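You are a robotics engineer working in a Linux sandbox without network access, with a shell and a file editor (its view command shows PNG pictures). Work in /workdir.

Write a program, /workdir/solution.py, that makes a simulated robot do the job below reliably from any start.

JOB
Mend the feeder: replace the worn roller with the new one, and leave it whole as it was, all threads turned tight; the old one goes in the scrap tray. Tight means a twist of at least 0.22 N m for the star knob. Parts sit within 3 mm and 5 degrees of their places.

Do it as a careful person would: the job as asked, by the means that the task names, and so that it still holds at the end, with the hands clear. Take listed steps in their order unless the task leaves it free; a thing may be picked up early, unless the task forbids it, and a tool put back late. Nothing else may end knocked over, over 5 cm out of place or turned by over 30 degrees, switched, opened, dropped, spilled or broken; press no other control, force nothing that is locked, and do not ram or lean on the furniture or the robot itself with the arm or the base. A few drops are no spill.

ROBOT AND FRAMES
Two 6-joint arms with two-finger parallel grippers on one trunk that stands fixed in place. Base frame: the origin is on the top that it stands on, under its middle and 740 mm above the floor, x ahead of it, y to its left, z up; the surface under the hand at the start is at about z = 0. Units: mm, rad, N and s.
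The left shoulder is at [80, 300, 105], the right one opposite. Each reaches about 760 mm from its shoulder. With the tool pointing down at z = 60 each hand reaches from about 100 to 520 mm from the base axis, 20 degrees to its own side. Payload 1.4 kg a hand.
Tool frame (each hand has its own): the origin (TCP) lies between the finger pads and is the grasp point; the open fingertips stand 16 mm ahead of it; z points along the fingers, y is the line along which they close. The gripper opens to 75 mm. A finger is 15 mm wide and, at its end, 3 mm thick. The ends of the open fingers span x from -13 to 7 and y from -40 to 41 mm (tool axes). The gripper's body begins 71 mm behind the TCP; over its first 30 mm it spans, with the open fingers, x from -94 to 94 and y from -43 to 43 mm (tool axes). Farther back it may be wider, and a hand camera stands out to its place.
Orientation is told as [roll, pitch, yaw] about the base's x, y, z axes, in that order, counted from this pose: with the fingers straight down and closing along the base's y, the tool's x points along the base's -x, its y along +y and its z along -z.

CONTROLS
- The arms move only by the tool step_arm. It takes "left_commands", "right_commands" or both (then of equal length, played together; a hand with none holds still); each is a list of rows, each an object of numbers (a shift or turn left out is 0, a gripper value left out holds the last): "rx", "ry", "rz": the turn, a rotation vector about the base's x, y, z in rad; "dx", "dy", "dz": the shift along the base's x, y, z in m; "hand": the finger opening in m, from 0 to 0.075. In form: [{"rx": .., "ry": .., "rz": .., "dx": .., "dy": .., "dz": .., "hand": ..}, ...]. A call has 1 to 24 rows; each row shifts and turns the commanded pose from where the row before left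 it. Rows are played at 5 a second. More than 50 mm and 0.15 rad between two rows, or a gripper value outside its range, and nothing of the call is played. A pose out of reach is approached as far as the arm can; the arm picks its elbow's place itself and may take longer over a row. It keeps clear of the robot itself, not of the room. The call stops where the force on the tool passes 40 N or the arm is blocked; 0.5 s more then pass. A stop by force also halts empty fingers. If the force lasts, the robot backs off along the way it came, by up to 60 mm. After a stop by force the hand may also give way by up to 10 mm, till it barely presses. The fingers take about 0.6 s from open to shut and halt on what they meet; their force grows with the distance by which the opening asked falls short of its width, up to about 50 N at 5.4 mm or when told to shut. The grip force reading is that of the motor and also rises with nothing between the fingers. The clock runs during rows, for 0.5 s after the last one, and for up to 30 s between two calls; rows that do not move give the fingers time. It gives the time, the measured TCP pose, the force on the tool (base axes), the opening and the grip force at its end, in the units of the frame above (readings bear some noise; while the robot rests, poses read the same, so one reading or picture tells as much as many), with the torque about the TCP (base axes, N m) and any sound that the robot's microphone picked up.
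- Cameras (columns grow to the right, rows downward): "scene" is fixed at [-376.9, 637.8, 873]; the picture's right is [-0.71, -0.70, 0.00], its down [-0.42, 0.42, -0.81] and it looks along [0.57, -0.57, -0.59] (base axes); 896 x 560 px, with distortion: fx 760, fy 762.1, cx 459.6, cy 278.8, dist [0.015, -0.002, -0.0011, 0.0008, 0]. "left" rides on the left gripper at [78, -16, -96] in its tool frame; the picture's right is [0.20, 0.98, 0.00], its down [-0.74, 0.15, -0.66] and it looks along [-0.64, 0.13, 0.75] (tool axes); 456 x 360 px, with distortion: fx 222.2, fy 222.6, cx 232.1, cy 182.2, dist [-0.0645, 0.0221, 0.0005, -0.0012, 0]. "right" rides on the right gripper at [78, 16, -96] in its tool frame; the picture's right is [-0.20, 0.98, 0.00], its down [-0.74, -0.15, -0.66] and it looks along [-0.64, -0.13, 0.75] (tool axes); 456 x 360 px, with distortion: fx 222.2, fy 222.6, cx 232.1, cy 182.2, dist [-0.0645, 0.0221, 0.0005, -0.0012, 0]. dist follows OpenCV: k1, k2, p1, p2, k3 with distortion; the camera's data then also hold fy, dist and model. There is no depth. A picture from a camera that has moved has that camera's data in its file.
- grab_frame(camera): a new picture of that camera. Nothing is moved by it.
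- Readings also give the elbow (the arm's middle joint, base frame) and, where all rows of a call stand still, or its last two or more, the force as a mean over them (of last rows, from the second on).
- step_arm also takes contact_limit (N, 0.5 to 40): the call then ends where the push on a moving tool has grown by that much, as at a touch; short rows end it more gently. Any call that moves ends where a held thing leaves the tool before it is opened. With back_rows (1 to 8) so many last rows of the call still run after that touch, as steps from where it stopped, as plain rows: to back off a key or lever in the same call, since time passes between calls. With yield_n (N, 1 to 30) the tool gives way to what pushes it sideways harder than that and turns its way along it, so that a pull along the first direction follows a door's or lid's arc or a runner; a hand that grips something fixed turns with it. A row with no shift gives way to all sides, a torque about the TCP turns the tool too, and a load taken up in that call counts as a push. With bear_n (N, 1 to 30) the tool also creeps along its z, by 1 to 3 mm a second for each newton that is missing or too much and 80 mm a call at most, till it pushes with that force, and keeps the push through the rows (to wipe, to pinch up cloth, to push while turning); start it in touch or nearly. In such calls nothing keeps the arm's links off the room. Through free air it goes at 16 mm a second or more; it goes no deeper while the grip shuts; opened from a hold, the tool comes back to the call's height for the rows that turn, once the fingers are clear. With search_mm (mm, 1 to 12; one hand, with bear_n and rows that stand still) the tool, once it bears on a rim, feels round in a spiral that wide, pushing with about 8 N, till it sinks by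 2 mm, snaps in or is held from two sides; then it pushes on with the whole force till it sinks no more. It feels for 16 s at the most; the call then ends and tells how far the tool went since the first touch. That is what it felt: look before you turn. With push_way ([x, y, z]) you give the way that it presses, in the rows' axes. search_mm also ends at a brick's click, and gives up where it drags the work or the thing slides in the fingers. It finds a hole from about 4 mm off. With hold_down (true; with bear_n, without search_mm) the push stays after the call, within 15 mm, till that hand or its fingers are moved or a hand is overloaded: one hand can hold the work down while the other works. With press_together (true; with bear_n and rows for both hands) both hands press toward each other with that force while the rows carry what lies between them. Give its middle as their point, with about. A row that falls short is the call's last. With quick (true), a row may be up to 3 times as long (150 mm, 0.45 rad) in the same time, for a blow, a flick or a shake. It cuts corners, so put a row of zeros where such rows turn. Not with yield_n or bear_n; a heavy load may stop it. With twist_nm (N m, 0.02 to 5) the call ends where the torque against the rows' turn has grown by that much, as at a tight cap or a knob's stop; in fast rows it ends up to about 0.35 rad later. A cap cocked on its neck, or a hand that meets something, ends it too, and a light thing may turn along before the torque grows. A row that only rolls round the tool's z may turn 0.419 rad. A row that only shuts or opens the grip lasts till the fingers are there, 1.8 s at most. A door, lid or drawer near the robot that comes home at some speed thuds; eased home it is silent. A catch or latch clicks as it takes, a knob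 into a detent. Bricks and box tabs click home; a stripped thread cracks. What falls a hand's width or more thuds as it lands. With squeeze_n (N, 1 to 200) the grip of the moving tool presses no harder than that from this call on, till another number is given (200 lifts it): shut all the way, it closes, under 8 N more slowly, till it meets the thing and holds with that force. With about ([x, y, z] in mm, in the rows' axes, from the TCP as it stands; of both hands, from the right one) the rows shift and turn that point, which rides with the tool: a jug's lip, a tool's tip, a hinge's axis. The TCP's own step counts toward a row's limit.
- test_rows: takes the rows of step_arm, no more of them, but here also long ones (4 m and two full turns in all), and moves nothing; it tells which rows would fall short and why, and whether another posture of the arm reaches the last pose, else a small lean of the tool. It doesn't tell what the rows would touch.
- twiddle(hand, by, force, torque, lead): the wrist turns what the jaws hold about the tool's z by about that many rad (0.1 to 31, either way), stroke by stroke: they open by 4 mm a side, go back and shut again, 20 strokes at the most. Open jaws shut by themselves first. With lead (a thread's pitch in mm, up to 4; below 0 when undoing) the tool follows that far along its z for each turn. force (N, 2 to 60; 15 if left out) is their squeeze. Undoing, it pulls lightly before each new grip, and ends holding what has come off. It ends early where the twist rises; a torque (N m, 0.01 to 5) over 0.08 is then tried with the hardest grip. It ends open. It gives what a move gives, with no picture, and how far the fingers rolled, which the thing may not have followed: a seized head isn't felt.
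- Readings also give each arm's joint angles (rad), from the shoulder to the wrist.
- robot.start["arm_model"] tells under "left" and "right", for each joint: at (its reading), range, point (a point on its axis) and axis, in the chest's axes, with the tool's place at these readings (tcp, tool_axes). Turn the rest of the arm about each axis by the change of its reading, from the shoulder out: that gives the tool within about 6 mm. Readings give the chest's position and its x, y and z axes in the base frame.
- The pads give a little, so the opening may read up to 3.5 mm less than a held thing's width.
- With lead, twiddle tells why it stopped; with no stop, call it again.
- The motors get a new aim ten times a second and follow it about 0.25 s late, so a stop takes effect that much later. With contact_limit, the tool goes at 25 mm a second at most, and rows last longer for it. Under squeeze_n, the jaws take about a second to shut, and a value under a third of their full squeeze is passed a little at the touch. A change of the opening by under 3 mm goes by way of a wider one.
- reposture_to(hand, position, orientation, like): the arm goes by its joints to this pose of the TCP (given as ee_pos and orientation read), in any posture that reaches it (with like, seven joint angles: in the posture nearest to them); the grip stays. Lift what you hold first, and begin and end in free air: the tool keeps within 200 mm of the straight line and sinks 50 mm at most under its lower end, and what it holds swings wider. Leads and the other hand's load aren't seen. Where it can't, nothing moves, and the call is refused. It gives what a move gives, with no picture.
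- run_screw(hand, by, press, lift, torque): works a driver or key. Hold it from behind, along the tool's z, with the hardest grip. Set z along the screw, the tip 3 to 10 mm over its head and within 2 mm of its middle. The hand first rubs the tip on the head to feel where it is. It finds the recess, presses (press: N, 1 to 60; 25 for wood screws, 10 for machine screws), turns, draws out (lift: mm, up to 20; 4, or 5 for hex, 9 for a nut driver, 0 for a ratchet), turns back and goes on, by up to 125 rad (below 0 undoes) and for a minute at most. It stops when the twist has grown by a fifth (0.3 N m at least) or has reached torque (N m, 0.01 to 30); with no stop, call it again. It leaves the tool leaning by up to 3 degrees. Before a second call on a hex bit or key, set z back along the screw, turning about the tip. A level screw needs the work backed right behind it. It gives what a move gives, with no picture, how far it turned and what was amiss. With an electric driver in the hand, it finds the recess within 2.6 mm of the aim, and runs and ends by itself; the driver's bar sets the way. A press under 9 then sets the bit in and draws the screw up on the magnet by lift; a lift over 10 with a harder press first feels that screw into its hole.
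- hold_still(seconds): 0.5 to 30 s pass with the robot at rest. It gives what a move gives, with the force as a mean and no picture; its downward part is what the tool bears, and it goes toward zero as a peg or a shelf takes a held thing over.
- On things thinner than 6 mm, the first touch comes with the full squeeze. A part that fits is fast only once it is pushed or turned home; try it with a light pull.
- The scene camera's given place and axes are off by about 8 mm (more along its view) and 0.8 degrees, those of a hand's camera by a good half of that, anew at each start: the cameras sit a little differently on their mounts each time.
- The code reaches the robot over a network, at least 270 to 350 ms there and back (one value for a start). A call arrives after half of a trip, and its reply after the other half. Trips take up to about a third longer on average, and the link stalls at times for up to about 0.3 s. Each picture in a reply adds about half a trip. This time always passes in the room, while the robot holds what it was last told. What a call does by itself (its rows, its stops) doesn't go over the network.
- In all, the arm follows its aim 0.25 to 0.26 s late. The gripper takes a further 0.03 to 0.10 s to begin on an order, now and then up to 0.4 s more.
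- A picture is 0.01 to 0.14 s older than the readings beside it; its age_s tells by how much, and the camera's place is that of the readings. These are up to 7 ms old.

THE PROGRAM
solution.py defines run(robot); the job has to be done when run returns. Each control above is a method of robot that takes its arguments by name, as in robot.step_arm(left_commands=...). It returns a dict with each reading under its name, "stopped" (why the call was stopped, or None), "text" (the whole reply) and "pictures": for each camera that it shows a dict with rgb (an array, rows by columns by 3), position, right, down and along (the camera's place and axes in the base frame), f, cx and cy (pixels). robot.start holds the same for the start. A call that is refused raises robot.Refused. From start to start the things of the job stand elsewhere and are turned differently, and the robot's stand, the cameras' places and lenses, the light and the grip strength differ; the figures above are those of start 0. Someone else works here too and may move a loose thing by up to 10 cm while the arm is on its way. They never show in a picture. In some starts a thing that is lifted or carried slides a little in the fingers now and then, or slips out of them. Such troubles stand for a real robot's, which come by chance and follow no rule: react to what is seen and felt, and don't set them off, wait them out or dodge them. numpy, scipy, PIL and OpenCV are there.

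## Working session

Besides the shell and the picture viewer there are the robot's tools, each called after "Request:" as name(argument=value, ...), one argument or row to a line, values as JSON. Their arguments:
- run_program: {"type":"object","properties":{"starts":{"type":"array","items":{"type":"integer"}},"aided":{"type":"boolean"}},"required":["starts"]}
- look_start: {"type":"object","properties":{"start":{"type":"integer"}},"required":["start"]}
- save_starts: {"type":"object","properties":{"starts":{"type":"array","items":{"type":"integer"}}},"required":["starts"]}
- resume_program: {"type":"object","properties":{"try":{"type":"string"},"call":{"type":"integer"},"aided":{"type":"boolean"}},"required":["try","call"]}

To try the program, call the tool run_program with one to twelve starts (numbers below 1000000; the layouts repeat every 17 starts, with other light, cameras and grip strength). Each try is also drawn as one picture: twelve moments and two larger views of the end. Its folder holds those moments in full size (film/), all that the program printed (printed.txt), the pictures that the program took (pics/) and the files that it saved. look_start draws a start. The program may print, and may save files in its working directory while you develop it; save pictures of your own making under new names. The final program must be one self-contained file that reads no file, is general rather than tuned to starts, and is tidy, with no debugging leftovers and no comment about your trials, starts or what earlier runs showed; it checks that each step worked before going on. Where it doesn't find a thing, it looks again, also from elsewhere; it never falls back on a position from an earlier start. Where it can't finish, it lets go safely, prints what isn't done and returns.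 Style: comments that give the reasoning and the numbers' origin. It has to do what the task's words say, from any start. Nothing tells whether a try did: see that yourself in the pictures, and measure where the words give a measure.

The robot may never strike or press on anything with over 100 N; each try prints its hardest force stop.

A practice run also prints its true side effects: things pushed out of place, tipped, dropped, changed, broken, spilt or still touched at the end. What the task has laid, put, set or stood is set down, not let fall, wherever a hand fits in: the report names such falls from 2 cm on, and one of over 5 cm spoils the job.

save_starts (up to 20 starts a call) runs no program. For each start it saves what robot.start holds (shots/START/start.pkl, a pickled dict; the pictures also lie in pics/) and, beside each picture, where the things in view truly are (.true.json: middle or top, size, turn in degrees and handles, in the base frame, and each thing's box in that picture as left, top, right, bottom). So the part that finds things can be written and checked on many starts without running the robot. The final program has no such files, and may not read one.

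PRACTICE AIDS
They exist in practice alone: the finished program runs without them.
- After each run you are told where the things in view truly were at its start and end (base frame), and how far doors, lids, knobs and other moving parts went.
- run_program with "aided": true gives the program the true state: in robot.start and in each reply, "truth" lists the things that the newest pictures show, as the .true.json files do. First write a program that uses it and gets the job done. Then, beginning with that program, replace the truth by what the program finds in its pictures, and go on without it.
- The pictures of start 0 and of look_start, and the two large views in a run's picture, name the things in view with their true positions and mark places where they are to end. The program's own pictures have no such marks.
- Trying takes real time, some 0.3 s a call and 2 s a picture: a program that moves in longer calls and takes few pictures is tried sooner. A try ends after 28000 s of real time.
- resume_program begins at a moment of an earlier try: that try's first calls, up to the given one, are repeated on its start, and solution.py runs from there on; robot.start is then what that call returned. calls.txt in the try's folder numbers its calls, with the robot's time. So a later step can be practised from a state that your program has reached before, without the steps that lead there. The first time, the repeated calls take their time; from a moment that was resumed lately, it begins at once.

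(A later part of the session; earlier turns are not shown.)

```bash
cd /workdir; cat dev/parts/60_bench.py
```

```text
# ---------------------------------------------------------------- what stands where

class Part(Item):
    """A thing of the job. Its state is "seated" (on its shaft or studs), "loose" (at rest at T), "held" or
    "lost". stops are the heights of its underside at which it can stay on its shaft or studs; at the
    last one it meets them."""

    def __init__(self, name, kind, seat=None, stops=(0.0,)):
        super().__init__(name, kind.solids, seat)
        self.kind, self.seat, self.stops, self.entry = kind, seat, stops, stops[-1]
        self.state = "lost" if seat is None else "seated"
        self.fallen = False      # from a slip till a hand has set it down again

    def middle(self):
        return apply(self.T, self.kind.middle)

    def standing(self):
        return tilt_of(self.T) < 0.3

    def home(self):
        return self.state == "seated" and abs(self.T[2, 3] - self.seat[2, 3]) < 2.5

    def perches(self):
        """The poses in which it may have dropped back onto its shaft or studs."""
        turns = np.array([0, 1, -1]) * KNOB.period / 3 if self.kind is KNOB else [0.0]
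        return [upright(np.r_[self.seat[:2, 3], z], yaw_of(self.seat) + turn) for z in self.stops for turn in turns]


class Bench:
    """The known things, and maps of the bench top: where it has been seen bare, and how high things are."""

    CELL, CORNER = 3.0, np.array([-150.0, -810.0])
    GRID = np.dstack([*np.meshgrid(np.arange(300) * CELL - 150, np.arange(540) * CELL - 810), np.zeros((540, 300))])

    def __init__(self, feet):
        self.pillars = np.array(feet + [np.zeros(3)])      # the arms' feet and the post between them, 45 mm in radius
        self.from_robot = np.linalg.norm(self.GRID[:, :, None] - self.pillars, axis=3).min(2)
        self.frame, self.bar, self.rollers, self.collars, self.knobs, self.parts = None, None, [], [], [], []
        self.bare, self.once_bare = np.zeros((2,) + self.GRID.shape[:2], bool)
        self.met = []      # tool poses on the way to which the hand met something

    def set_feeder(self, T):
        """Takes the feeder to stand at T, whole."""
        self.frame = Item("feeder", FRAME, T)
        self.rollers = [Part("roller", ROLLER, T @ seat, ROLLER_STOPS) for seat in ROLLER_SEATS]
        self.collars = [Part("collar", COLLAR, T @ seat, (COLLAR_SEAT, SHAFT_TOP)) for seat in COLLAR_SEATS]
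        self.bar = Part("bar", BAR, T @ BAR_SEATS[0], (BAR_SEAT, SHAFT_TOP, STUD_TOP))
        self.knobs = [Part(f"{side} knob", KNOB, T @ seat, (THREAD_TOP, STUD_TOP))
                      for side, seat in zip(("right", "left"), KNOB_SEATS)]
        self.parts = self.rollers + self.collars + [self.bar] + self.knobs

    def things(self, but=None):
        present = [part for part in self.parts if part.state in ("seated", "loose") and part is not but]
        return present + ([self.frame] if self.frame else [])

    def landmarks(self):
        """What the cameras take their bearings from: the feeder's parts whose outline is exact."""
        return [self.frame] + [p for p in self.parts if p.home() and p.kind in (ROLLER, BAR)]

    def at(self, chart, points):
        index = np.rint((points[..., :2] - self.CORNER) / self.CELL).astype(int)
        return chart[np.clip(index[..., 1], 0, chart.shape[0] - 1), np.clip(index[..., 0], 0, chart.shape[1] - 1)]

    def note(self, view, close):
        """Marks the bench as bare where a picture shows it so. A close picture also takes the mark
        back where it shows something, 12 mm wide or more, that no known thing accounts for."""
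        pixels = view.project(self.GRID)
        shown = view.inside(pixels) & ((self.GRID - view.T[:3, 3]) @ view.T[:3, 2] > 50)
        plain = np.zeros(shown.shape, np.float32)
        plain[shown] = suits(sample(view.colour, pixels[shown]), "bench")
        coarse, shape = cells(view, 6)
        covered = widen((cast(view, self.things() + view.robot, coarse)[1] >= 0).reshape(shape), 1)
        shown[shown] = sample(covered.astype(np.float32), (pixels[shown] + 0.5) / 6 - 0.5) < 0.3
        self.bare |= shown & (cv2.medianBlur(plain, 5) > 0.4)
        self.once_bare |= self.bare
        if close:
            strange = shown & (plain < 0.03) & (np.linalg.norm(self.GRID - view.T[:3, 3], axis=2) < 300)
            self.bare &= cv2.morphologyEx(strange.astype(np.uint8), cv2.MORPH_OPEN, np.ones((4, 4))) == 0

    def behind(self):
        """The far side of the feeder, where the leaflet stands."""
        return apply(inv(self.frame.T), self.GRID)[..., 0] > 50

    def tops(self, but=None):
        """For each cell, the height of the known things."""
        top = np.zeros(self.bare.shape, np.float32)
        shapes = [apply(item.T, solid.points) for item in self.things(but) for solid in item.solids]
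        for points in sorted(shapes, key=lambda points: points[:, 2].max()):
            outline_cells = cv2.convexHull(np.rint((points[:, :2] - self.CORNER) / self.CELL).astype(np.int32))
            cv2.fillConvexPoly(top, outline_cells, float(points[:, 2].max()))
        return top

    def bears(self, tops, kind, T):
        """Whether a thing could rest at T: on what is under it, and with its core sunk into nothing."""
        points, middle = apply(T, kind.skin), apply(T, kind.middle)
        under = self.at(tops, middle + 0.6 * (points - middle))
        return abs(under.max() - points[:, 2].min()) < 3.5

    def heights(self, but=None, margin=3.0):
        """For each cell, the height to stay above."""
        top = self.tops(but)
        if self.frame:
            # Whatever hides the bench on the far side is taken to rise as steeply as a leaflet on its stand.
            unknown = self.behind() & ~self.once_bare & (top == 0)
            top = np.maximum(top, 2 * self.CELL * cv2.distanceTransform(unknown.astype(np.uint8), cv2.DIST_L2, 3) - 30)
        size = 2 * int(round(margin / self.CELL)) + 1
        return np.where(self.from_robot < 55, 500, cv2.dilate(top, cv2.getStructuringElement(cv2.MORPH_ELLIPSE, (size, size))))

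    def clearance(self, heights, points):
        return (points[:, 2] - self.at(heights, points)).min()

    def elbow_room(self, part):
        """For each cell, how far it is to the nearest place that is not free for the part."""
        free = self.bare & (self.heights(part, 0) == 0)
        return self.CELL * cv2.distanceTransform(free.astype(np.uint8), cv2.DIST_L2, 5)

    def fits(self, room, kind, places, yaw, gap=28.0):
        """Whether a part may stand at the places, with a gap around it for the open fingers."""
        half = (kind.size[0] - kind.size[1]) / 2
        spine = np.linspace(-half, half, 13)[:, None] * [np.cos(yaw), np.sin(yaw), 0]
        return self.at(room, places[..., None, :] + spine).min(-1) >= kind.size[1] / 2 + gap

    def mishaps(self, tool):
        """How often the hand has met something on its way to about this pose."""
        return sum(np.linalg.norm((tool - met)[:2, 3]) < 25 and abs(wrap(yaw_of(tool) - yaw_of(met))) < 0.5 for met in self.met)

    def spots(self, part, arms):
        """Free places (place, yaw) for a part within easy reach of the arms, the nearest first."""
        room, places = self.elbow_room(part), self.GRID[::5, ::5][~self.behind()[::5, ::5]]
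        far, near = np.max([arm.distance(places) for arm in arms], axis=0), self.at(self.from_robot, places)
        keep = (near > 170) & (far < 430)
        for met in self.met:
            keep &= np.linalg.norm((places - met[:3, 3])[:, :2], axis=1) > 45
        cost = (np.linalg.norm((places - part.middle())[:, :2], axis=1)
                + 1.5 * (np.maximum(far - 330, 0) + np.maximum(240 - near, 0)))
        places, cost = places[keep], cost[keep]
        found = []
        for turn in np.radians([0, 30, -30, 60, -60, 90]) if part.kind is BAR else [0.0]:
            yaw = yaw_of(part.T) + turn
            fitting = np.flatnonzero(self.fits(room, part.kind, places, yaw))
            found += [(cost[k] + 100 * abs(turn), places[k], yaw) for k in fitting]
        chosen = []
        for _, place, yaw in sorted(found, key=lambda entry: entry[0]):
            if all(np.linalg.norm(place - other) > 40 or yaw != turned_to for other, turned_to in chosen):
                chosen.append((place, yaw))
                if len(chosen) == 12:
                    break
        return chosen

    def ways_out(self, part):
        """Places to which a part on the bench can slide in a straight line, those with the most room first."""
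        heights, points = self.heights(part, 0), apply(part.T, part.kind.skin)
        room = self.CELL * cv2.distanceTransform((self.once_bare & (heights == 0)).astype(np.uint8), cv2.DIST_L2, 5)
        worth = np.minimum(self.from_robot, 240) + np.minimum(room, 80)
        ways = [rot(angle * UP) @ [length, 0, 0] for angle in np.arange(0, 6.28, np.pi / 8) for length in (50, 100)]
        places = [part.T[:3, 3] + way for way in ways
                  if not any(self.at(heights, points + share * way).any() for share in (0.2, 0.4, 0.6, 0.8, 1.0, 1.1))]
        return sorted((place for place in places if self.at(worth, place) > self.at(worth, part.T[:3, 3]) + 20),
                      key=lambda place: -self.at(worth, place))

    def route(self, arm, goal, width):
        """Steps that lead straight up, around the arm's foot and to a place above the goal, no higher
        than it takes to clear everything by 12 mm. A loose roller may stand anywhere, unseen."""
        start, heights = arm.true(), np.maximum(self.heights(margin=12), ROLLER.size[2])
        body = arm.skin(max(arm.width(), width or 0))
        pivot = arm.in_hand[:3, 3] if arm.held else None
        if arm.held:
            body = np.vstack([body, apply(arm.in_hand, arm.held.kind.skin)])
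        ends, tilts = [], []
        for share, T in enumerate((start, goal)):
            heading = arm.heading(T[:3, 3])
            ends.append([heading, arm.distance(T[:3, 3]), T[2, 3], wrap(yaw_of(T) - heading), share])
            tilts.append(rot(-yaw_of(T) * UP) @ T[:3, :3])
        legs, tilt = np.repeat(ends, 2, axis=0), rotvec(tilts[1] @ tilts[0].T)
        if np.abs(legs[2] - legs[1])[[0, 3]].sum() > 0.5:
            legs[1:3, 1] = np.maximum(legs[1:3, 1], TURNING_ROOM)
        stations, path = [legs[0]], []
        for a, b in zip(legs, legs[1:]):
            change = b - a
            way = np.hypot(change[0] * max(a[1], b[1]), change[1])
            count = max(way / 28, (abs(change[0] + change[3]) + change[4] * np.linalg.norm(tilt)) / 0.135, change[4])
            stations += list(np.linspace(a, b, int(np.ceil(count)) + 1)[1:])
        for heading, distance, z, roll, share in stations:
            T = pose(rot((heading + roll) * UP) @ rot(share * tilt) @ tilts[0], arm.around(heading, distance, z))
            for _ in range(8):
                lean = arm.least_lean(arm.as_read(T), pivot=pivot)[0]
                if lean == np.inf:
                    return None
                lack = 12 - self.clearance(heights, apply(arm.leaned(T, lean, pivot), body))
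                if lack < 2:
                    break
                # What is too high to get over is the robot itself, and that is passed farther out.
                T = shifted(T, lack * UP if lack < 150 else arm.around(heading, 12, 0) - arm.foot)
            path.append(T)
        levels = np.array([T[2, 3] for T in path])
        path = [arm.as_read(shifted(T, (levels[max(k - 1, 0):k + 2].max() - T[2, 3]) * UP)) for k, T in enumerate(path)]
        # The tool trails its command, so it waits a row at the top before it goes sideways.
        return arm.line(arm.read(), path[0], 20) + [(T, width) for T in path]
```

```bash
cd /workdir; cat dev/parts/70_scout.py
```

```text
# ---------------------------------------------------------------- moving about and looking

# Scores of a guess at a part's pose: right ones reach 0.4 to 0.9 in close pictures, wrong ones stay under 0.2.
SURE, LIKELY = 0.28, 0.1


class Scout:
    """Both arms and all cameras. Places count from the feeder: each camera is fitted to its outline."""

    def __init__(self, robot):
        self.link = Link(robot)
        self.arms = [Arm(self.link, side) for side in ("left", "right")]
        self.bench = Bench([arm.foot for arm in self.arms])
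        self.first_views = {name: self.link.view(name, picture) for name, picture in robot.start["pictures"].items()}
        self.first_views["scene"].robot = self.own_parts()
        self.feeder_in_scene = None      # its place as the scene camera has it
        self.working = None

    # -- moving

    def travel(self, arm, goal, width=None):
        """Goes to a place above the goal. One arm works at a time; the other waits off to its side."""
        if self.working not in (None, arm):
            self.rest(self.working)
        self.working = arm
        for _ in range(3):
            steps = self.bench.route(arm, goal, width)
            if steps is None:
                raise Trouble(f"the {arm.side} hand has no clear way to {np.round(goal[:3, 3])}")
            arm.anchor()
            if arm.drive(steps):
                return
            self.check_grip(arm)
            if not arm.fell_short:
                break
            if arm.too_near:
                away = (apply(arm.true(), arm.skin(arm.width()))[:, None] - self.bench.pillars).reshape(-1, 3) * [1, 1, 0]
                arm.move(shifted(arm.true(), 9 * unit(min(away, key=np.linalg.norm))))
        raise Trouble(f"the {arm.side} hand was stopped on its way")

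    def rest(self, arm):
        heading = np.sign(arm.foot[1])
        self.travel(arm, tool_pose(arm.around(heading, 220, 175), heading))
        self.working = None

    def gaze(self, arm, place, swing=0.0, height=175):
        """Puts the hand's camera where it sees a place in the part of its picture that the fingers leave free."""
        heading, distance = arm.heading(place), arm.distance(place)
        swing = np.copysign(max(abs(swing), min((200 - distance) / 70, 1.4)), swing)      # near the foot: from the side
        radius = np.clip(distance - 30 * np.cos(swing), 170, 350 + max(175 - height, 0))
        lean = np.clip(np.arctan2(distance - radius - 30, height + 65), 0, 0.6)
        self.travel(arm, arm.leaned(tool_pose(arm.around(heading, radius, height), heading + swing), lean),
                    None if arm.held else 75)

    # -- pictures

    def own_parts(self):
        return [item for arm in self.arms for item in arm.items() + arm.links()] + [POST]

    def scene(self):
        view = self.link.view("scene")
        view.robot = self.own_parts()
        return self.trued(view)

    def trued(self, view):
        """Shifts the scene camera by the error with which it sees the feeder."""
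        if self.feeder_in_scene is not None:
            view.T = shifted(view.given, self.bench.frame.T[:3, 3] - self.feeder_in_scene)
        return view

    def look(self, arm, rough=False):
        """A picture from the hand, which also corrects what is known of the hand and of its load.
        view.fixed tells whether the feeder was made out in it."""
        view = self.link.view(arm.side)
        self.check_grip(arm)
        view.fixed = self.bench.frame is not None and self.take_bearings(arm, view, rough)
        view.T = arm.true() @ arm.mount
        if arm.held:
            self.fit_held(arm, view)
        view.robot = self.own_parts()
        if arm.calibrated:
            self.bench.note(view, close=True)
        return view

    def take_bearings(self, arm, view, rough):
        rates = arm.settle_doubt()
        tool, spread, landmarks = arm.true(), rates @ arm.doubt @ rates.T, self.bench.landmarks()
        pivot, start = tool[:3, 3], np.zeros(6)

        def place_camera(twist):
            view.T = twist_pose(twist, pivot) @ tool @ arm.mount
            return self.bench.things() + arm.items(view.T @ inv(arm.mount))

        for _ in range(2 if rough else 0):
            # The apparent turn is shared out between a shift and a turn by how doubtful each of them is.
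            turn = rough_turn(view, landmarks, place_camera(start), 80)
            sight = self.bench.frame.T[:3, 3] + 50 * UP - view.T[:3, 3]
            across = np.cross(sight, np.eye(3)).T / (sight @ sight)
            effect = np.hstack([across, np.eye(3) + across @ np.cross(np.eye(3), view.T[:3, 3] - pivot).T])
            start = start + spread @ effect.T @ np.linalg.solve(effect @ spread @ effect.T, turn)
        for reaches in [(10, 8, 6, 4, 3, 2, 2)] if rough else [(5, 3, 2, 2), (10, 7, 5, 3, 2, 2)]:
            fit = align(view, landmarks, place_camera(start), pivot, spread, reaches, start, camera=True)
            fixed = fit.share > 0.55 and fit.count > 30
            if fixed:
                arm.learn(rates, twist_of(view.T @ inv(tool @ arm.mount), pivot), fit.info)
            if fixed or fit.count < 10:
                break
        return fixed

    def check_grip(self, arm):
        """The jaws are told to shut, so they close on whatever leaves them."""
        part = arm.held
        if part is None:
            return
        part.T = arm.true() @ arm.in_hand
        if arm.width() < arm.closed_to - 6:
            arm.held, part.state, part.fallen = None, "lost", True
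            raise Trouble(f"the {part.name} slipped out of the fingers")

    def fit_held(self, arm, view):
        """Finds how the part lies in the fingers. It can slide in the pads' plane and turn in it."""
        tool, part = arm.true(), arm.held
        others = self.bench.things() + gripper_items(tool, arm.width())
        axes = np.kron(np.eye(2), tool[:3, :3])

        def fitted(start, spread, reaches):
            item = Item("held", part.solids, tool @ twist_pose(start, GRIP_POINT) @ arm.settled_as)
            spread = axes @ np.diag(np.square(spread)) @ axes.T
            fit = align(view, [item], others + [item], apply(tool, GRIP_POINT), spread, reaches, step=1.5)
            return fit, inv(tool) @ item.T

        # The distance from the camera shows only in the outline's size, which glints falsify by 1 %. So
        # the part is kept near where it was, unless the picture plainly says that it has slid.
        fit, in_hand = fitted(np.zeros(6), [0.8, 0.4, 0.45, 0.002, 0.008, 0.01], (6, 4, 3, 2, 2))
        moved = np.linalg.norm(apply(in_hand, part.kind.middle) - apply(arm.settled_as, part.kind.middle))
        if fit.share < 0.6 or moved > 2.2:
            tries = [(fitted(np.array([x, 0, z, 0, turn, 0]), [3, 0.4, 3, 0.002, 0.03, 0.01], (8, 6, 4, 3, 2, 2)), turn)
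                     for x, z in ((0, 0), (-6, 0), (6, 0), (0, 6), (-6, 6), (6, 6), (0, 12)) for turn in (-0.2, 0, 0.2)]
            (slid_fit, slid), _ = max(tries, key=lambda found: found[0][0].count * (1 - abs(found[1])))
            if slid_fit.count >= (fit.count if moved > 2.2 else 1.3 * fit.count + 6) and slid_fit.share > 0.55:
                fit, in_hand, arm.settled_as = slid_fit, slid, slid
        arm.in_hand, part.T = in_hand, tool @ in_hand

    # -- getting to know the place

    def spot_feeder(self, view, levels=(0.0,)):
        T = feeder_in(view, levels)
        if T is not None:
            self.bench.set_feeder(upright(T[:3, 3] * [1, 1, 0], yaw_of(T)))
        return T

    def find_feeder(self):
        """Sends the arms to their sides and looks for the feeder: with the scene camera, else with the hands."""
        for arm in self.arms:
            arm.move(shifted(arm.true(), max(175 - arm.true()[2, 3], 0) * UP))      # the hands start lower than the knobs
            self.rest(arm)
        for view in (self.scene(), self.first_views["scene"]):
            T = self.spot_feeder(view, (0, -30, 30))
            if T is not None:
                self.feeder_in_scene = T[:3, 3]
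                return
        for arm in self.arms:
            for heading in np.radians([0, -35, -70]) * np.sign(arm.foot[1]):
                self.gaze(arm, arm.around(heading, 320, 0))
                if self.spot_feeder(self.look(arm)) is not None:
                    return
        raise Trouble("the feeder was not found")

    def calibrate(self, arm):
        """Fits the hand's camera to its fingers, then the arm's errors to the feeder, seen from three sides."""
        shots = [(self.first_views[arm.side], 75.0)]
        for swing in (0.0, 0.8, -0.8):
            for width in (30, 75):
                arm.grip(width)
                shots.append((self.link.view(arm.side), arm.width()))
            mount, share = fit_mount(shots, arm.mount, arm.side == "right")
            if share > 0.5:
                break
            self.gaze(arm, self.bench.frame.T[:3, 3], swing)      # another background for the black fingers
        arm.mount, views = mount, []
        for y, swing in ((0, 0.0), (70, 0.8), (-70, -0.8), (-70, 0.4), (70, -0.4), (0, 0.0), (0, 0.6), (0, -0.6)):
            self.gaze(arm, apply(self.bench.frame.T, [0, y, 0]), swing)
            view = self.look(arm, rough=len(views) < 1)
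            if not view.fixed and not views and not any(other.calibrated for other in self.arms):
                self.spot_feeder(view)      # it is not where it seemed to be from afar
            views += [view] if view.fixed else []
            if len(views) == 3:
                break
        if not views:
            raise Trouble(f"the {arm.side} hand's camera does not make out the feeder")
        arm.calibrated = True
        return views

    # -- the loose things

    def weigh(self, part, T, views, shift):
        """Fits a guess to the pictures. Gives how well their colours and edges bear it out, and the fitted
        pose. A wrong height shows in the second picture, since the guess may no longer shift there."""
        item, scores = Item(part.name, part.solids, T), []
        for view in views:
            others = self.bench.things(part) + view.robot
            fit = refine(view, item, others, (10, 7, 5, 3, 2, 2) if shift > 2 else (4, 3, 2), shift, 0.7)
            sight, match = judge(view, part.kind, item.T, others)
            scores.append(match * np.sqrt(fit.share * fit.least) if sight > 0.12 else 0.1)
            shift = min(shift, 1.5) if sight > 0.12 else shift
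        return np.mean(scores), item.T

    def locate(self, part, views, least):
        """Whether the pictures show the part, wherever it has got to; if so, notes it there. One that has
        slipped may be back on its shaft, on the plate or the bar, or in the tray."""
        bench, kind, last = self.bench, part.kind, None if part.T is None else part.kind.footing(part.T) * [1, 1, 0]
        levels = [0.0] + [TRAY_FLOOR] * (part.fallen or kind is WORN) + [PLATE_TOP, KNOB_SEAT] * part.fallen
        tops, found = bench.tops(part), [(*self.weigh(part, T, views, 0.7), T) for T in part.perches()] if part.fallen else []
        for view in views:
            others = bench.things(part) + view.robot
            for place in patches(view, kind, others, levels, last):
                if place[2] == 0 or abs(bench.at(tops, place) - place[2]) < 3.5:
                    found += [(*self.weigh(part, T, views, 5.0), None) for T in guesses(view, kind, others, place, 0.25)
                              if last is None or bench.bears(tops, kind, T)]

        def belief(guess):
            """The leaflet's drawings look like the parts, so it counts against a guess to be far from the last place."""
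            far = 0 if last is None else min(max(np.linalg.norm(guess[1][:2, 3] - last[:2]) - 100, 0) / 1200, 0.25)
            return guess[0] - 0.03 * (tilt_of(guess[1]) > 0.3) - far

        if not found or belief(max(found, key=belief)) < least:
            return False
        _, T, perch = max(found, key=belief)
        if perch is not None and np.isclose(perch[2, 3], part.seat[2, 3]):
            T = perch
        if kind is BAR and T[:3, 0] @ part.T[:3, 0] < 0:
            T = T @ upright((0, 0, 0), np.pi)
        part.T, part.state = T, "loose" if perch is None or kind is KNOB else "seated"
        return True

    def inspect(self, part):
        """Only close pictures from two sides tell for sure how a part lies, and on what."""
        arm = min(self.arms, key=lambda arm: abs(arm.distance(part.middle()) - 300) + 100 * (arm is not self.working))
        if not arm.calibrated:
            self.calibrate(arm)
        place, views = part.middle(), []
        for swing in (0.8, -0.8):
            self.gaze(arm, place, swing, min(place[2] + 75 + part.kind.size[0], 175))
            views.append(self.look(arm))
        return self.locate(part, views, SURE)

    def lookouts(self, last):
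        """Pictures of ever more of the bench: around the last place first, and now and then the scene's."""
        if self.working and last is not None:
            self.gaze(self.working, last)
            yield self.look(self.working)
        last = self.bench.frame.T[:3, 3] if last is None else last
        stations = [(arm, arm.around(heading, distance, 0)) for arm in self.arms
                    for heading in np.radians([-75, -50, -25, 0, 25, 50, 75]) for distance in (150, 360)]
        stations.sort(key=lambda station: np.linalg.norm(station[1] - last) + 150 * (station[0] is not self.working))
        for count, (arm, place) in enumerate(stations):
            if count % 4 == 0:
                yield self.scene()
            if not arm.calibrated:
                self.calibrate(arm)
            self.gaze(arm, place, 0.01 * (-1) ** (count // 2))
            yield self.look(arm)

    def search(self, part, views=()):
        """Finds a part that is lost or has not been seen yet, in the pictures at hand or in new ones. At the
        start a plain sighting will do: the hand looks again before it grips."""
        last = part.T
        if last is None and any(self.locate(part, [view], SURE) and part.standing() for view in views):
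            return
        part.T, part.state = last, "lost"
        for view in chain(views, self.lookouts(None if last is None else part.middle())):
            if self.locate(part, [view], LIKELY) and self.inspect(part):
                return
            part.T, part.state = last, "lost"
        raise Trouble(f"the {part.name} was not found")

    def confirm(self, part, view):
        """Whether a close picture shows a loose part at its place; if so, corrects that."""
        score, T = self.weigh(part, part.T, [view], 5.0)
        # A bar that has moved along by one or two of its holes still suits most of its old outline.
        rivals = [T @ pose(None, [x, 0, 0]) for x in (-117, -58, 58, 117) if part.kind is BAR]
        there = score > SURE and all(self.weigh(part, rival, [view], 5.0)[0] < score + 0.05 for rival in rivals)
        if there:
            part.T = T
        return there

    def track(self, part, view):
        """The same, but a part that is not there is searched for."""
        there = self.confirm(part, view)
        if not there:
            self.search(part, [view])
        return there
```

```bash
cd /workdir; cat dev/parts/80_handle.py
```

```text
# ---------------------------------------------------------------- picking and placing

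ANY_YAW = np.radians(np.arange(0, 360, 15))
GENTLY = {"contact_limit": 20}      # N; the joints' friction alone reads as up to 15
SLANTS = (0.78, 0.68, 0.35, 0.0, -0.3, -0.48, -0.58)      # beyond these leans the gripper's body meets the bench


class Target:
    """Where a part is to rest: the place, the yaws allowed, and the height up to which a shaft guides it.
    With lean, it is let go at whatever tilt it has when the tool leans by that much."""

    def __init__(self, place, yaws=ANY_YAW, guided=0.0, lean=None):
        self.place, self.yaws, self.guided, self.lean = place, yaws, guided, lean

    def poses(self, kind, hold):
        """The part's poses there, when the tool has this pose in the part's frame."""
        T = np.eye(4) if self.lean is None else kind.grounded(tool_pose((0, 0, 0), 0, self.lean) @ inv(hold))
        return [upright(self.place, yaw) @ T for yaw in self.yaws]


def seat_of(part):
    return Target(part.seat[:3, 3], [yaw_of(part.seat)] if part.kind is BAR else ANY_YAW, guided=part.entry + 4)


def hold_on(kind, turn, lean, back=0.0):
    """The tool's pose in a part's frame: turned about the part's axis, leaned, and drawn back."""
    return tool_pose([0, 0, kind.grip_height], turn, lean) @ pose(None, -GRIP_POINT - back * UP)


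def opening_for(kind, hold):
    """The part's width between the fingers, and 9 mm on either side."""
    return min(np.ptp(kind.skin @ hold[:3, 1]) + 18, 75)


def outcome(kind, hold, lean):
    """The tilt that a part drops to when it is let go with the tool at a lean, plus the angle that it drops by."""
    tilt = tilt_of(tool_pose((0, 0, 0), 0, lean) @ inv(hold))
    tilt = tilt if kind is KNOB else min(tilt, np.pi - tilt)      # the other parts' ends are alike
    rest = min(kind.tilts, key=lambda rest: abs(rest - tilt))
    return rest + abs(rest - tilt)


class Handler(Scout):
    """Plans grips that suit both ends of a move, and carries parts."""

    # -- planning

    def best_pair(self, arm, kind, pairs, heights, guided, ahead):
        """Of (part's pose, hold) pairs, the one within reach and clear of other things at which the
        wrist is rolled the least. The fingers must close on a level line and lean by 47 degrees at most.
        Planning ahead asks for more room, since the grip will not come out just as planned."""
        gap_left, room = (1.5, 0.06) if ahead else (-2.5, 0.025)

        def roll(tool):
            return abs(wrap(yaw_of(tool) - arm.heading(tool[:3, 3])))

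        for T, hold in sorted(pairs, key=lambda pair: roll(pair[0] @ pair[1]) + np.pi * self.bench.mishaps(pair[0] @ pair[1])):
            tool = T @ hold
            if (tool[2, 2] < -0.68 and abs(tool[2, 1]) < 0.2 and roll(tool) < 2.0 and arm.distance(T[:3, 3]) < 640
                    and self.bench.clearance(heights, apply(tool, arm.skin(opening_for(kind, hold)))) > gap_left
                    and all(arm.reaches(shifted(tool, rise * UP), room) for rise in {0, max(guided - T[2, 3], 0)})
                    and arm.let_near(tool)):
                return T, hold
        return None

    def resting_pose(self, arm, part, hold, target, heights, ahead=False):
        pairs = [(T, hold) for T in target.poses(part.kind, hold)]
        pair = self.best_pair(arm, part.kind, pairs, heights, target.guided, ahead)
        return pair and pair[0]

    def plan(self, part, targets_for, arms, leans=None):
        """An arm and a hold that serve both where a standing part is and at one of that arm's targets."""
        kind, leans = part.kind, leans or (0, 0.09, 0.17, 0.26, 0.35, 0.45)      # a lean gains height
        guided = part.entry + 4 if part.state == "seated" else 0.0
        arms = sorted(arms, key=lambda arm: arm.distance(part.middle()))
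        targets = {arm: targets_for(arm) for arm in arms}
        # A change of hands is worth it where it saves two steps of lean.
        options = sorted([(k + 1.5 * (arm is not self.working), arm, lean, back) for arm in arms
                          for k, lean in enumerate(leans) for back in (0, 3)], key=lambda option: option[0])
        for heights in (self.bench.heights(part, 6), self.bench.heights(part, 3)):
            for _, arm, lean, back in options:
                pairs = [(part.T, hold_on(kind, turn, lean, back)) for turn in np.arange(0, 6.28, max(kind.period, ANY_YAW[1]))]
                while pair := self.best_pair(arm, kind, pairs, heights, guided, True):
                    if any(self.resting_pose(arm, part, pair[1], target, heights, True) is not None for target in targets[arm]):
                        return arm, pair[1]
                    pairs = [other for other in pairs if kind is BAR and other[1] is not pair[1]]
        return None

    def plan_awkward(self, part):
        """Any grip that gets a part out of a tight corner to a free place: at a slant, or off the bar's middle.
        A toppled part is let go with the tool leaning the other way. That turns it by up to 78 degrees, and it
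        drops onto its end; where there is no room for that, it is laid across the arm's heading for next time."""
        kind, axis, options = part.kind, part.T[:3, 2], []
        if abs(axis[2]) > 0.9:
            yaws = yaw_of(part.T) + np.arange(0, 6.28, max(kind.period, ANY_YAW[1]))
        else:
            yaws = np.arctan2(axis[1], axis[0]) + np.arange(0, 6.28, np.pi if kind is KNOB else np.pi / 2)
        middle = kind.grip_height * UP if part.standing() else kind.skin.mean(0)
        slants, offsets = (SLANTS[1:6], range(-120, 121, 20)) if kind is BAR else (SLANTS, [0])
        for yaw, slant, offset, back in product(yaws, slants, offsets, (0, 3, 6)):
            tool = tool_pose(apply(part.T, middle + [offset, 0, 0]), yaw, slant) @ pose(None, -GRIP_POINT - back * UP)
            hold = inv(part.T) @ tool
            tilt, last = min((outcome(kind, hold, lean), lean) for lean in SLANTS)
            options.append((tilt + 0.02 * back + 0.05 * abs(slant) + abs(offset) / 200 + self.bench.mishaps(tool), hold, last))
        spots = {arm: self.bench.spots(part, [arm])[:4] for arm in self.arms}
        for heights in (self.bench.heights(part, 3), self.bench.heights(part, 0)):
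            for _, hold, last in sorted(options, key=lambda option: option[0]):
                for arm in sorted(self.arms, key=lambda arm: arm is not self.working):
                    if self.best_pair(arm, kind, [(part.T, hold)], heights, 0.0, True):
                        targets = (self.sliding(part) if kind is BAR else self.parking(part, [arm]) if part.standing()
                                   else self.slanted(arm, spots[arm], [last]))
                        if any(self.resting_pose(arm, part, hold, target, heights, True) is not None for target in targets):
                            return arm, hold
        return None

    @staticmethod
    def slanted(arm, spots, leans):
        """With the wrist rolled by 75 to 90 degrees, both leans are in reach all over the bench."""
        return [Target(place, arm.heading(place) + np.radians([75, -75, 90, -90]), lean=lean) for lean in leans for place, _ in spots]

    def sliding(self, part):
        return [Target(place, [yaw_of(part.T)]) for place in self.bench.ways_out(part)]

    def parking(self, part, arms):
        return [Target(place, [yaw, yaw + np.pi] if part.kind is BAR else ANY_YAW)
                for place, yaw in self.bench.spots(part, arms)]

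    def fetch(self, part, targets_for, arms=None, leans=None):
        """Gets the part into a hand that can bring it to a target. Where no one grip does that, it is
        first stood up, or handed over on the bench."""
        for arm in self.arms:
            if arm.held:
                self.park(arm)
        for _ in range(8):
            if part.state == "lost":
                self.search(part)
            direct = part.standing() and self.plan(part, targets_for, arms or self.arms, leans)
            upright_plan = direct or part.standing() and self.plan(part, lambda arm: self.parking(part, self.arms), self.arms)
            arm, hold = upright_plan or self.plan_awkward(part) or (None, None)
            if arm is None and self.working is None:
                raise Trouble(f"no hand can get hold of the {part.name}")
            if arm is None:
                self.rest(self.working)      # it may be in the other hand's way
            elif not arm.calibrated:
                self.calibrate(arm)      # its reach is known only then
            elif part.kind is BAR and not upright_plan:
                self.drag(arm, part, hold)
            else:
                self.take(arm, part, hold)
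                if direct:
                    return arm
                self.park(arm, shared=True)
        raise Trouble(f"no grip on the {part.name} suits where it has to go")

    # -- doing

    def steer(self, arm, goal, within, lever=0.0):
        """Small moves till the tool is at the goal; a turn counts as the way it makes at the lever's end."""
        for _ in range(4):
            shift, turn = gap(arm.true(), goal)
            if np.linalg.norm(shift[:2]) + lever * abs(turn[2]) < within and abs(shift[2]) < 1.5:
                return True
            if not arm.move(goal):
                raise Trouble(f"the {arm.side} hand met something")
        return False

    def lower(self, arm, goal):
        if not arm.move(goal, **GENTLY):
            self.check_grip(arm)
            self.bench.met.append(goal)
            raise Trouble(f"the {arm.side} hand met something on its way down")

    def close_on(self, arm, part, hold):
        """Shuts the fingers; the pads give, so they read up to 3.5 mm less than the part's width."""
        off = (inv(arm.true()) @ part.T - inv(hold))[:3, 3] * [1, 0, 1]      # the fingers centre it along y
        arm.grip(0)
        width = np.ptp(part.kind.skin @ hold[:3, 1])
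        if not -6 < arm.width() - width < 5:
            part.state = "lost" if part.state == "loose" else part.state
            raise Trouble(f"the fingers closed to {arm.width():.0f} mm on the {part.name}")
        arm.hold(part, shifted(inv(hold), off), arm.width())

    def grasp(self, arm, part, hold):
        self.travel(arm, part.T @ hold, opening_for(part.kind, hold))
        view = self.look(arm)
        if part.state == "loose" and not self.track(part, view):
            raise Trouble(f"the {part.name} was not where it had been")
        self.lower(arm, shifted(part.T @ hold, 2 * UP))
        view = self.look(arm)
        if part.state == "loose":
            self.confirm(part, view)      # the fingers may hide too much of it by now
        self.steer(arm, part.T @ hold, 1.2, part.kind.size[0] / 2)
        self.close_on(arm, part, hold)

    def drag(self, arm, part, hold):
        """Slides the bar along the bench: gripped near its end and lifted, it would tip in the fingers."""
        heights, targets = self.bench.heights(part, 0), self.sliding(part)
        self.grasp(arm, part, hold)
        poses = (self.resting_pose(arm, part, hold, target, heights) for target in targets)
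        goal = next((T for T in poses if T is not None), part.T)
        arm.press(shifted(arm.true(), (goal - part.T)[:3, 3] * [1, 1, 0]), 10, **GENTLY)
        self.release(arm, "loose")
        self.travel(arm, arm.true())
        self.search(part)

    def take(self, arm, part, hold):
        state = part.state
        self.grasp(arm, part, hold)
        was = part.T
        rise = max(part.entry + 5 - was[2, 3] if state == "seated" else 0, 20)
        lifted = arm.press(shifted(arm.true(), rise * UP), 15, contact_limit=30)
        self.check_grip(arm)
        if not lifted or part.T[2, 3] < was[2, 3] + 5:
            arm.press(was @ inv(arm.in_hand), **GENTLY)
            self.release(arm, "seated" if part.kind is KNOB and was[2, 3] > KNOB_SEAT + 4 else state)      # on its thread still
            part.T = was
            raise Trouble(f"the {part.name} is stuck")
        self.look(arm)

    def release(self, arm, state):
        """Takes the push off first, or the open hand would spring down."""
        part, hold = arm.held, inv(arm.in_hand)
        self.check_grip(arm)
        arm.press(arm.true())
        arm.grip(opening_for(part.kind, hold))
        arm.held, part.state = None, state

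    def carry(self, arm, targets):
        """Goes above the first target that suits the grip; gives it, and the part's pose there."""
        part, hold = arm.held, inv(arm.in_hand)
        for heights in (self.bench.heights(part, margin) for margin in (12, 6, 3, 0)):
            for target in targets:
                T = self.resting_pose(arm, part, hold, target, heights)
                if T is not None and self.bench.route(arm, T @ hold, None):
                    self.travel(arm, T @ hold)
                    return target, T
        raise Trouble(f"the {part.name} cannot be brought to its place with this grip")

    def put(self, arm, T):
        """Lowers the part to rest at T. The last 5 mm lie beyond it: they allow for errors of height."""
        part = arm.held
        self.lower(arm, shifted(T, 8 * UP) @ inv(arm.in_hand))
        arm.press(shifted(T, -5 * UP) @ inv(arm.in_hand), **GENTLY)
        self.check_grip(arm)
        if part.T[2, 3] > T[2, 3] + 6:
            self.bench.met.append(T @ inv(arm.in_hand))
            raise Trouble(f"the {part.name} does not come down to rest")
        self.release(arm, "loose")
        part.T, part.fallen = shifted(T, (part.T[:3, 3] - T[:3, 3]) * [1, 1, 0]), False
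        self.travel(arm, arm.true())
        if tilt_of(T) > 0.01:
            self.search(part)      # it has dropped to some rest
        else:
            self.track(part, self.look(arm))

    def set_down(self, arm, targets):
        part = arm.held
        for _ in range(3):
            target, T = self.carry(arm, targets)
            self.look(arm)
            if self.bench.fits(self.bench.elbow_room(part), part.kind, target.place, yaw_of(T), gap=18):
                return self.put(arm, T)
            targets = [other for other in targets if np.linalg.norm(other.place - target.place) > 60]
        raise Trouble(f"there is no free place for the {part.name}")

    def park(self, arm, shared=False):
        """Sets the held part down at a free place; shared prefers one that both arms reach."""
        part, hold = arm.held, inv(arm.in_hand)
        targets = (self.parking(part, self.arms) if shared else []) + self.parking(part, [arm])
        if part.kind is not BAR:
            leans = sorted(SLANTS, key=lambda lean: outcome(part.kind, hold, lean))
            targets += self.slanted(arm, self.bench.spots(part, [arm])[:5], leans)
        self.set_down(arm, targets)

    def line_up(self, arm, T):
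        """Holds the part 3 mm over its shaft or stud, till a picture shows it on the axis."""
        part = arm.held
        over = shifted(T, (part.entry + 3 - T[2, 3]) * UP)
        for _ in range(5):
            view = self.look(arm)
            if np.linalg.norm(rotvec(arm.in_hand[:3, :3].T @ arm.taken_as[:3, :3])) > 0.07:
                raise Trouble(f"the {part.name} has turned in the fingers")
            shift, turn = gap(part.T, over)
            miss = np.linalg.norm(shift[:2]) + part.kind.size[0] / 2 * abs(turn[2])
            if view.fixed and miss < 1.2 and abs(shift[2]) < 2:
                break
            self.steer(arm, over @ inv(arm.in_hand), 0.9, part.kind.size[0] / 2)
        arm.anchor()

    def feel_around(self, arm, T):
        """Pushes toward T along a spiral 3 mm wide, twisting a little for the bar's two ends."""
        steps = []
        for k in range(1, 24):
            twist = np.r_[np.sqrt(k / 23) * 3 * np.array([np.cos(0.9 * k), np.sin(0.9 * k), 0]), 0, 0, 0.012 * np.sin(0.55 * k)]
            steps.append((arm.as_read(twist_pose(twist, T[:3, 3]) @ T @ inv(arm.in_hand)), None))
        arm.drive(steps + [(arm.as_read(T @ inv(arm.in_hand)), None)])

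    def push_to(self, arm, T, z, beyond):
        """Pushes the part down its axis to a height, feeling around if it stops short. The arm is a
        spring of 0.8 N/mm, so the way beyond sets the force."""
        goal = shifted(T, (z - beyond - T[2, 3]) * UP)
        arm.press(goal @ inv(arm.in_hand), **GENTLY)
        self.check_grip(arm)
        if arm.held.T[2, 3] > z + 2.5:
            self.feel_around(arm, shifted(T, (max(z - beyond, arm.held.T[2, 3] - 10) - T[2, 3]) * UP))
            arm.press(goal @ inv(arm.in_hand), **GENTLY)
            self.check_grip(arm)
        return arm.held.T[2, 3] <= z + 2.5

    def insert(self, arm):
        """Slides the held part down its shaft or studs onto its seat, and lets go of it there."""
        part = arm.held
        _, T = self.carry(arm, [seat_of(part)])
        for _ in range(3):
            self.line_up(arm, T)
            if self.push_to(arm, T, part.entry - 6, 2) and self.push_to(arm, T, T[2, 3], 6):
                self.release(arm, "seated")
                part.T, part.fallen = T, False
                return
            arm.press(shifted(T, (part.entry + 6 - T[2, 3]) * UP) @ inv(arm.in_hand), 15, contact_limit=30)
        raise Trouble(f"the {part.name} does not go onto its seat")
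```

```bash
cd /workdir; cat dev/parts/85_knob.py dev/parts/90_job.py
```

```text
# ---------------------------------------------------------------- the star knobs

LOBE = np.pi / 3
# Openings (mm): clear of the lobes (38 across); 20 N on the flats between them (32.5 across); full force.
CLEAR, LIGHT, FIRM = 48, 30, 0
FAST, SLOW = np.radians(18), np.radians(7.5)      # a row's turn
TIGHT = 0.36      # N m over the wrist's own friction: the 0.22 that is asked for, and room for the reading's errors


class Winder:
    """Turns a knob on its stud with one hand, stroke by stroke. Yaws count from the arm's heading and
    stay within +-half; over 0 undoes. The hand follows the thread's pitch."""

    def __init__(self, arm, knob, lean, half):
        self.arm, self.knob, self.lean, self.half = arm, knob, lean, half
        self.heading, self.hold = arm.heading(knob.seat[:3, 3]), hold_on(KNOB, 0, lean)

    def knob_at(self, yaw, z):
        return upright(np.r_[self.knob.seat[:2, 3], z], self.heading + yaw)

    def height(self):
        return self.knob.T[2, 3]

    def yaw(self):
        return wrap(yaw_of(self.arm.true()) - self.heading)

    def feasible(self):
        """The pads put up with 2 degrees of lean in a stroke; a knob that is put on does not."""
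        return (self.arm.reaches(self.knob_at(0.45, STUD_TOP + 4) @ self.hold, 0.07) and
                all(self.arm.reaches(self.knob_at(yaw, THREAD_TOP) @ self.hold, spare=0.035)
                    for yaw in np.linspace(-self.half, self.half, 5)))

    def sweep(self, start, end, pace, width, pitch=0.0):
        count = int(np.ceil(abs(end - start) / pace - 0.05))
        return [(self.arm.as_read(self.knob_at(yaw, self.height() + pitch * (yaw - start) / (2 * np.pi)) @ self.hold), width)
                for yaw in np.linspace(start, end, max(count, 1) + 1)[1:]]

    def turned(self, start):
        """Books the turn that the knob has made with the fingers."""
        end = self.yaw()
        self.knob.T = self.knob_at(end, self.height() + PITCH * (end - start) / (2 * np.pi))

    def stroke(self, way, width, pace, **stop):
        """Opens, swings back to the farthest pair of flats, shuts and turns. False if it was stopped."""
        now, flats = self.yaw(), wrap(yaw_of(self.knob.T) - self.heading)
        start = flats - way * LOBE * np.floor((way * flats + self.half) / LOBE + 0.15)
        back = self.sweep(now, start, np.radians(22.5), CLEAR)
        # The arm trails its rows by 0.25 s: two rows at rest let it arrive, two more let the fingers shut.
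        regrip = self.sweep(now, now, pace, CLEAR) + back + back[-1:] * 2 + [(back[-1][0], width)] * 2
        turn = self.sweep(start, way * self.half, pace, width, PITCH)
        if len(regrip + turn) > 24:
            self.arm.drive(regrip, quick=True)
            regrip = []
        done = self.arm.drive(regrip + turn, quick=True, **stop)
        if self.arm.width() < 26:
            raise Trouble(f"the fingers missed the {self.knob.name}")
        self.turned(start)
        return done

    def pulls_off(self):
        """A pull of 16 mm, about 13 N: on the thread the hand rises by 1 or 2 mm, else nearly all the way."""
        before = self.arm.true()
        self.arm.press(shifted(before, 16 * UP), 8)
        if self.arm.true()[2, 3] - before[2, 3] > 5:
            return True
        self.arm.press(before, 16)
        return False

    def twist(self):
        return self.arm.get("ft_torque")[2]

    def wring(self, goal):
        """Goes on in steps of 5 degrees (about 0.1 N m each) till the twist reads the goal."""
        start = yaw = self.yaw()
        while self.twist() < goal and yaw > max(-self.half - 0.3, start - 0.9):
            yaw -= np.radians(5)
            self.arm.drive(self.sweep(yaw, yaw, SLOW, FIRM) * 3)
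        self.turned(start)
        return self.twist() >= goal


class Fitter(Handler):
    """Takes the knobs off and puts them on."""

    def winder(self, knob):
        """The nearest arm that can turn the knob, with the longest stroke and the least lean."""
        for arm in sorted(self.arms, key=lambda arm: arm.distance(knob.seat[:3, 3])):
            for half, lean in [(half, lean) for half in np.radians([90, 60, 30]) for lean in (0, 0.09, 0.17, 0.26, 0.35)]:
                winder = Winder(arm, knob, lean, half)
                if winder.feasible():
                    if arm.calibrated:
                        return winder
                    self.calibrate(arm)      # its reach is known only then
                    return self.winder(knob)
        raise Trouble(f"no hand can turn the {knob.name}")

    def sight_knob(self, winder):
        """Finds how the lobes stand, and how high the knob is on its stud."""
        arm, knob = winder.arm, winder.knob
        view, others, best = self.look(arm), self.bench.things(knob) + arm.items(), (0.3, knob.T)
        for turn in (0, LOBE / 3, -LOBE / 3):
            trial = Item(knob.name, knob.solids, knob.T @ upright((0, 0, 0), turn))
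            fit = refine(view, trial, others, (5, 4, 3, 2), shift=0.5, rise=1.0, turn=0.3)
            best = max(best, (fit.share, trial.T), key=lambda found: found[0])
        knob.T = winder.knob_at(yaw_of(best[1]) - winder.heading, knob.T[2, 3])
        return best[1][2, 3]

    def straddle(self, winder, way):
        """Brings the open fingers down beside the knob, at the start of a stroke."""
        goal = winder.knob_at(-way * (winder.half - 0.3), winder.height()) @ winder.hold
        self.travel(winder.arm, goal, CLEAR + 6)
        self.look(winder.arm)
        self.lower(winder.arm, goal)
        self.sight_knob(winder)
        self.steer(winder.arm, goal, 1.2)

    def wind(self, winder, way, width, pace, **stop):
        done = winder.stroke(way, width, pace, **stop)
        if winder.arm.width() > 33.8:      # the pads lie on the lobes, so the knob's turn is not the hand's
            self.sight_knob(winder)
        return done

    def unscrew(self, knob):
        """Ends with the knob in the hand. From 0.6 turns before the thread's end each stroke ends in a pull."""
        winder = self.winder(knob)
        arm, per_stroke = winder.arm, PITCH * winder.half / np.pi
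        self.straddle(winder, 1)
        self.wind(winder, 1, FIRM, 1.6 * SLOW)
        while winder.height() < THREAD_TOP + 4 * PITCH:
            near_end = winder.height() + per_stroke > THREAD_TOP - 1.0 * PITCH
            self.wind(winder, 1, FIRM if near_end else LIGHT, FAST)
            in_hand, width = inv(arm.true()) @ knob.T, arm.width()
            if near_end and winder.pulls_off():
                arm.hold(knob, pose(in_hand[:3, :3], inv(winder.hold)[:3, 3]), width)
                self.look(arm)
                return
        raise Trouble(f"the {knob.name} does not come off")

    def start_thread(self, winder):
        """Sets the held knob on the stud and turns it in under a light push, till a pull cannot lift it."""
        arm, knob = winder.arm, winder.knob
        _, T = self.carry(arm, [self.stud(winder)])
        for attempt in range(3):
            self.line_up(arm, T)
            pushed = shifted(T, (THREAD_TOP - 5 - T[2, 3]) * UP)
            arm.press(pushed @ inv(arm.in_hand), 3)
            if attempt:
                self.feel_around(arm, pushed)
            start = winder.yaw()
            arm.drive([(arm.as_read(pushed @ upright((0, 0, 0), -turn) @ inv(arm.in_hand)), None)
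                       for turn in np.arange(SLOW, start + winder.half + 0.01, SLOW)], twist_nm=0.25)
            self.check_grip(arm)
            if not winder.pulls_off():
                arm.held, knob.state = None, "seated"
                knob.T = winder.knob_at(yaw_of(knob.T) - winder.heading,
                                        THREAD_TOP - 0.4 + PITCH * (winder.yaw() - start) / (2 * np.pi))
                return
            self.travel(arm, T @ inv(arm.in_hand))
        raise Trouble(f"the {knob.name} does not take the thread")

    @staticmethod
    def stud(winder):
        return Target(winder.knob.seat[:3, 3], winder.heading + 0.45 + LOBE * np.arange(6), guided=STUD_TOP + 4)

    def screw_on(self, knob):
        winder = self.winder(knob)
        arm, per_stroke, friction = winder.arm, PITCH * winder.half / np.pi, [0.07]
        if knob.state == "seated":
            self.straddle(winder, -1)
        else:
            self.fetch(knob, lambda arm: [self.stud(winder)], [arm], [winder.lean])
            self.start_thread(winder)
        while winder.height() > KNOB_SEAT - 3 * PITCH:
            # A fast stroke would overrun the stop on torque, so the last 0.3 turns and more are slow.
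            if winder.height() - per_stroke > KNOB_SEAT + 0.3 * PITCH:
                free = self.wind(winder, -1, LIGHT, FAST, twist_nm=0.3)
            else:
                free = self.wind(winder, -1, FIRM, SLOW, twist_nm=0.2)
            if free and winder.twist() < np.median(friction) + 0.2:
                friction.append(winder.twist())
            elif winder.wring(np.median(friction) + TIGHT):
                arm.press(arm.true())
                arm.grip(CLEAR + 6)
                knob.T = shifted(knob.T, max(KNOB_SEAT - winder.height(), 0) * UP)
                if max(winder.height(), self.sight_knob(winder)) < KNOB_SEAT + 2:
                    return
                self.unscrew(knob)
                raise Trouble(f"the {knob.name} jammed before it met the bar")
        raise Trouble(f"the {knob.name} does not get tight")


# ---------------------------------------------------------------- the job

class Job(Fitter):

    def __init__(self, robot):
        super().__init__(robot)
        self.new, self.tray = Part("new roller", ROLLER, stops=ROLLER_STOPS), Part("scrap tray", TRAY)
        self.worn = self.collar = None

    def survey(self):
        """Finds the feeder, its worn roller, the new one, the tray, and the bare bench between them."""
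        bench = self.bench
        if bench.frame is None:
            self.find_feeder()
        arm = min(self.arms, key=lambda arm: arm.distance(bench.frame.T[:3, 3]))
        arm.doubt_feeder(bench.frame.T, 0.06)
        views = self.calibrate(arm)
        shaft = self.worn_shaft(views)
        # The scene camera put the feeder up to 40 mm off. The arm has measured by how much.
        motion = arm.shed_error()
        bench.set_feeder(motion @ bench.frame.T)
        self.collar, self.new.seat = bench.collars[shaft], bench.rollers[shaft].seat
        self.worn = bench.parts[shaft] = Part("worn roller", WORN, self.new.seat, ROLLER_STOPS)
        bench.parts += [self.new, self.tray]
        for view in views:
            view.T = motion @ view.T
            for item in view.robot:
                item.T = motion @ item.T
        views += [self.scene(), self.trued(self.first_views["scene"])]
        for view in views:
            bench.note(view, close=False)
        for part in (self.new, self.tray):
            if part.state == "lost":
                self.search(part, views)

    def worn_shaft(self, views):
        """The sound rollers are blue; the worn one is not."""
        blue = [[] for _ in SHAFTS]
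        for view in views:
            pixels, _ = cells(view, 2)
            _, seen, pairs = cast(view, self.bench.things() + view.robot, pixels)
            for values, roller in zip(blue, self.bench.rollers):
                values += list(suits(sample(view.colour, pixels[seen == pairs.index((roller, roller.solids[0]))]), "blue"))
        shares = np.array([np.mean(values) if len(values) > 20 else np.nan for values in blue])
        if (shares < 0.3).sum() != 1:
            raise Trouble("the worn roller cannot be told from the others")
        return int(np.nanargmin(shares))

    def holder(self):
        return next((arm for arm in self.arms if arm.held), None)

    def take_off(self, part):
        """Off the feeder and onto a free place of the bench. What falls on the way is picked up again."""
        for _ in range(8):
            if part.state == "lost":
                self.search(part)
            elif part.state == "held":
                self.park(self.holder())
            elif part.state == "seated" and part.kind is KNOB:
                self.unscrew(part)
            elif part.state == "seated" or part.fallen:
                self.fetch(part, lambda arm: self.parking(part, [arm]))
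            else:
                return
        raise Trouble(f"the {part.name} does not stay where it is put")

    def in_tray(self, _arm=None):
        """Places on the tray's floor that leave room for the fingers, the middle first."""
        return [Target(apply(self.tray.T, [x, y, TRAY_FLOOR])) for x, y in ((0, 0), (18, 18), (18, -18), (-18, 18), (-18, -18))]

    def scrapped(self):
        return (self.worn.state == self.tray.state == "loose"
                and np.abs(apply(inv(self.tray.T), self.worn.middle())[:2]).max() < 50)

    def scrap(self, part):
        for thing in (self.tray, part):
            if thing.state == "lost":
                self.search(thing)
        if self.scrapped():
            return
        arm = self.fetch(part, self.in_tray)
        for _ in range(4):
            _, T = self.carry(arm, self.in_tray())
            was = self.tray.T
            if self.track(self.tray, self.look(arm)):
                self.put(arm, shifted(T, (self.tray.T - was)[:3, 3] * [1, 1, 0]))
                break
        if not self.scrapped():
            raise Trouble("the worn roller is not seen in the tray")

    def put_on(self, part):
        if part.state == "lost":
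            self.search(part)
        if part.kind is KNOB:
            self.screw_on(part)
        elif not part.home():
            self.insert(self.fetch(part, lambda arm: [seat_of(part)]))

    def let_loose(self):
        """After a trouble: notes what has left the fingers, and opens those that are shut on something fixed."""
        for arm in self.arms:
            try:
                if arm.held:
                    self.check_grip(arm)
            except Trouble as trouble:
                print(trouble)
            if not arm.held and arm.width() < 70 and (arm.width() < 5 or arm.get("finger_force") > 5):
                arm.press(arm.true())
                arm.grip(max(arm.width() + 18, CLEAR))

    def see_through(self, step, *parts):
        """Each step goes on from whatever state it finds, so after a trouble it is simply begun again."""
        for tries_left in range(5, -1, -1):
            try:
                return step(*parts)
            except (Trouble, ArithmeticError, ValueError, cv2.error) as trouble:      # the last three: a fit without data
                print(trouble)
                self.let_loose()
                if not tries_left:
                    raise Trouble(trouble) from None

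    def withdraw(self):
        """Sets down what is still held and takes the hands away."""
        if self.holder():
            self.see_through(lambda: self.holder() and self.park(self.holder()))
        if self.working:
            self.see_through(self.rest, self.working)

    def steps(self):
        knobs, bar = self.bench.knobs[::-1], self.bench.bar
        steps = [(f"take off the {part.name}", self.take_off, part) for part in knobs + [bar, self.collar]]
        steps.append(("put the worn roller in the scrap tray", self.scrap, self.worn))
        return steps + [(f"put on the {part.name}", self.put_on, part) for part in [self.new, self.collar, bar] + knobs[::-1]]


def run(robot):
    job, left = Job(robot), [("mend the feeder", None, None)]
    try:
        job.see_through(job.survey)
        left = job.steps()
        while left:
            job.see_through(*left[0][1:])
            print("done:", left.pop(0)[0])
    except Trouble as trouble:
        print(f"giving up, as {trouble}; not done:", ", ".join(text for text, _, _ in left))
    try:
        job.withdraw()
    except Trouble as trouble:
        print("the hands are not clear:", trouble)
```

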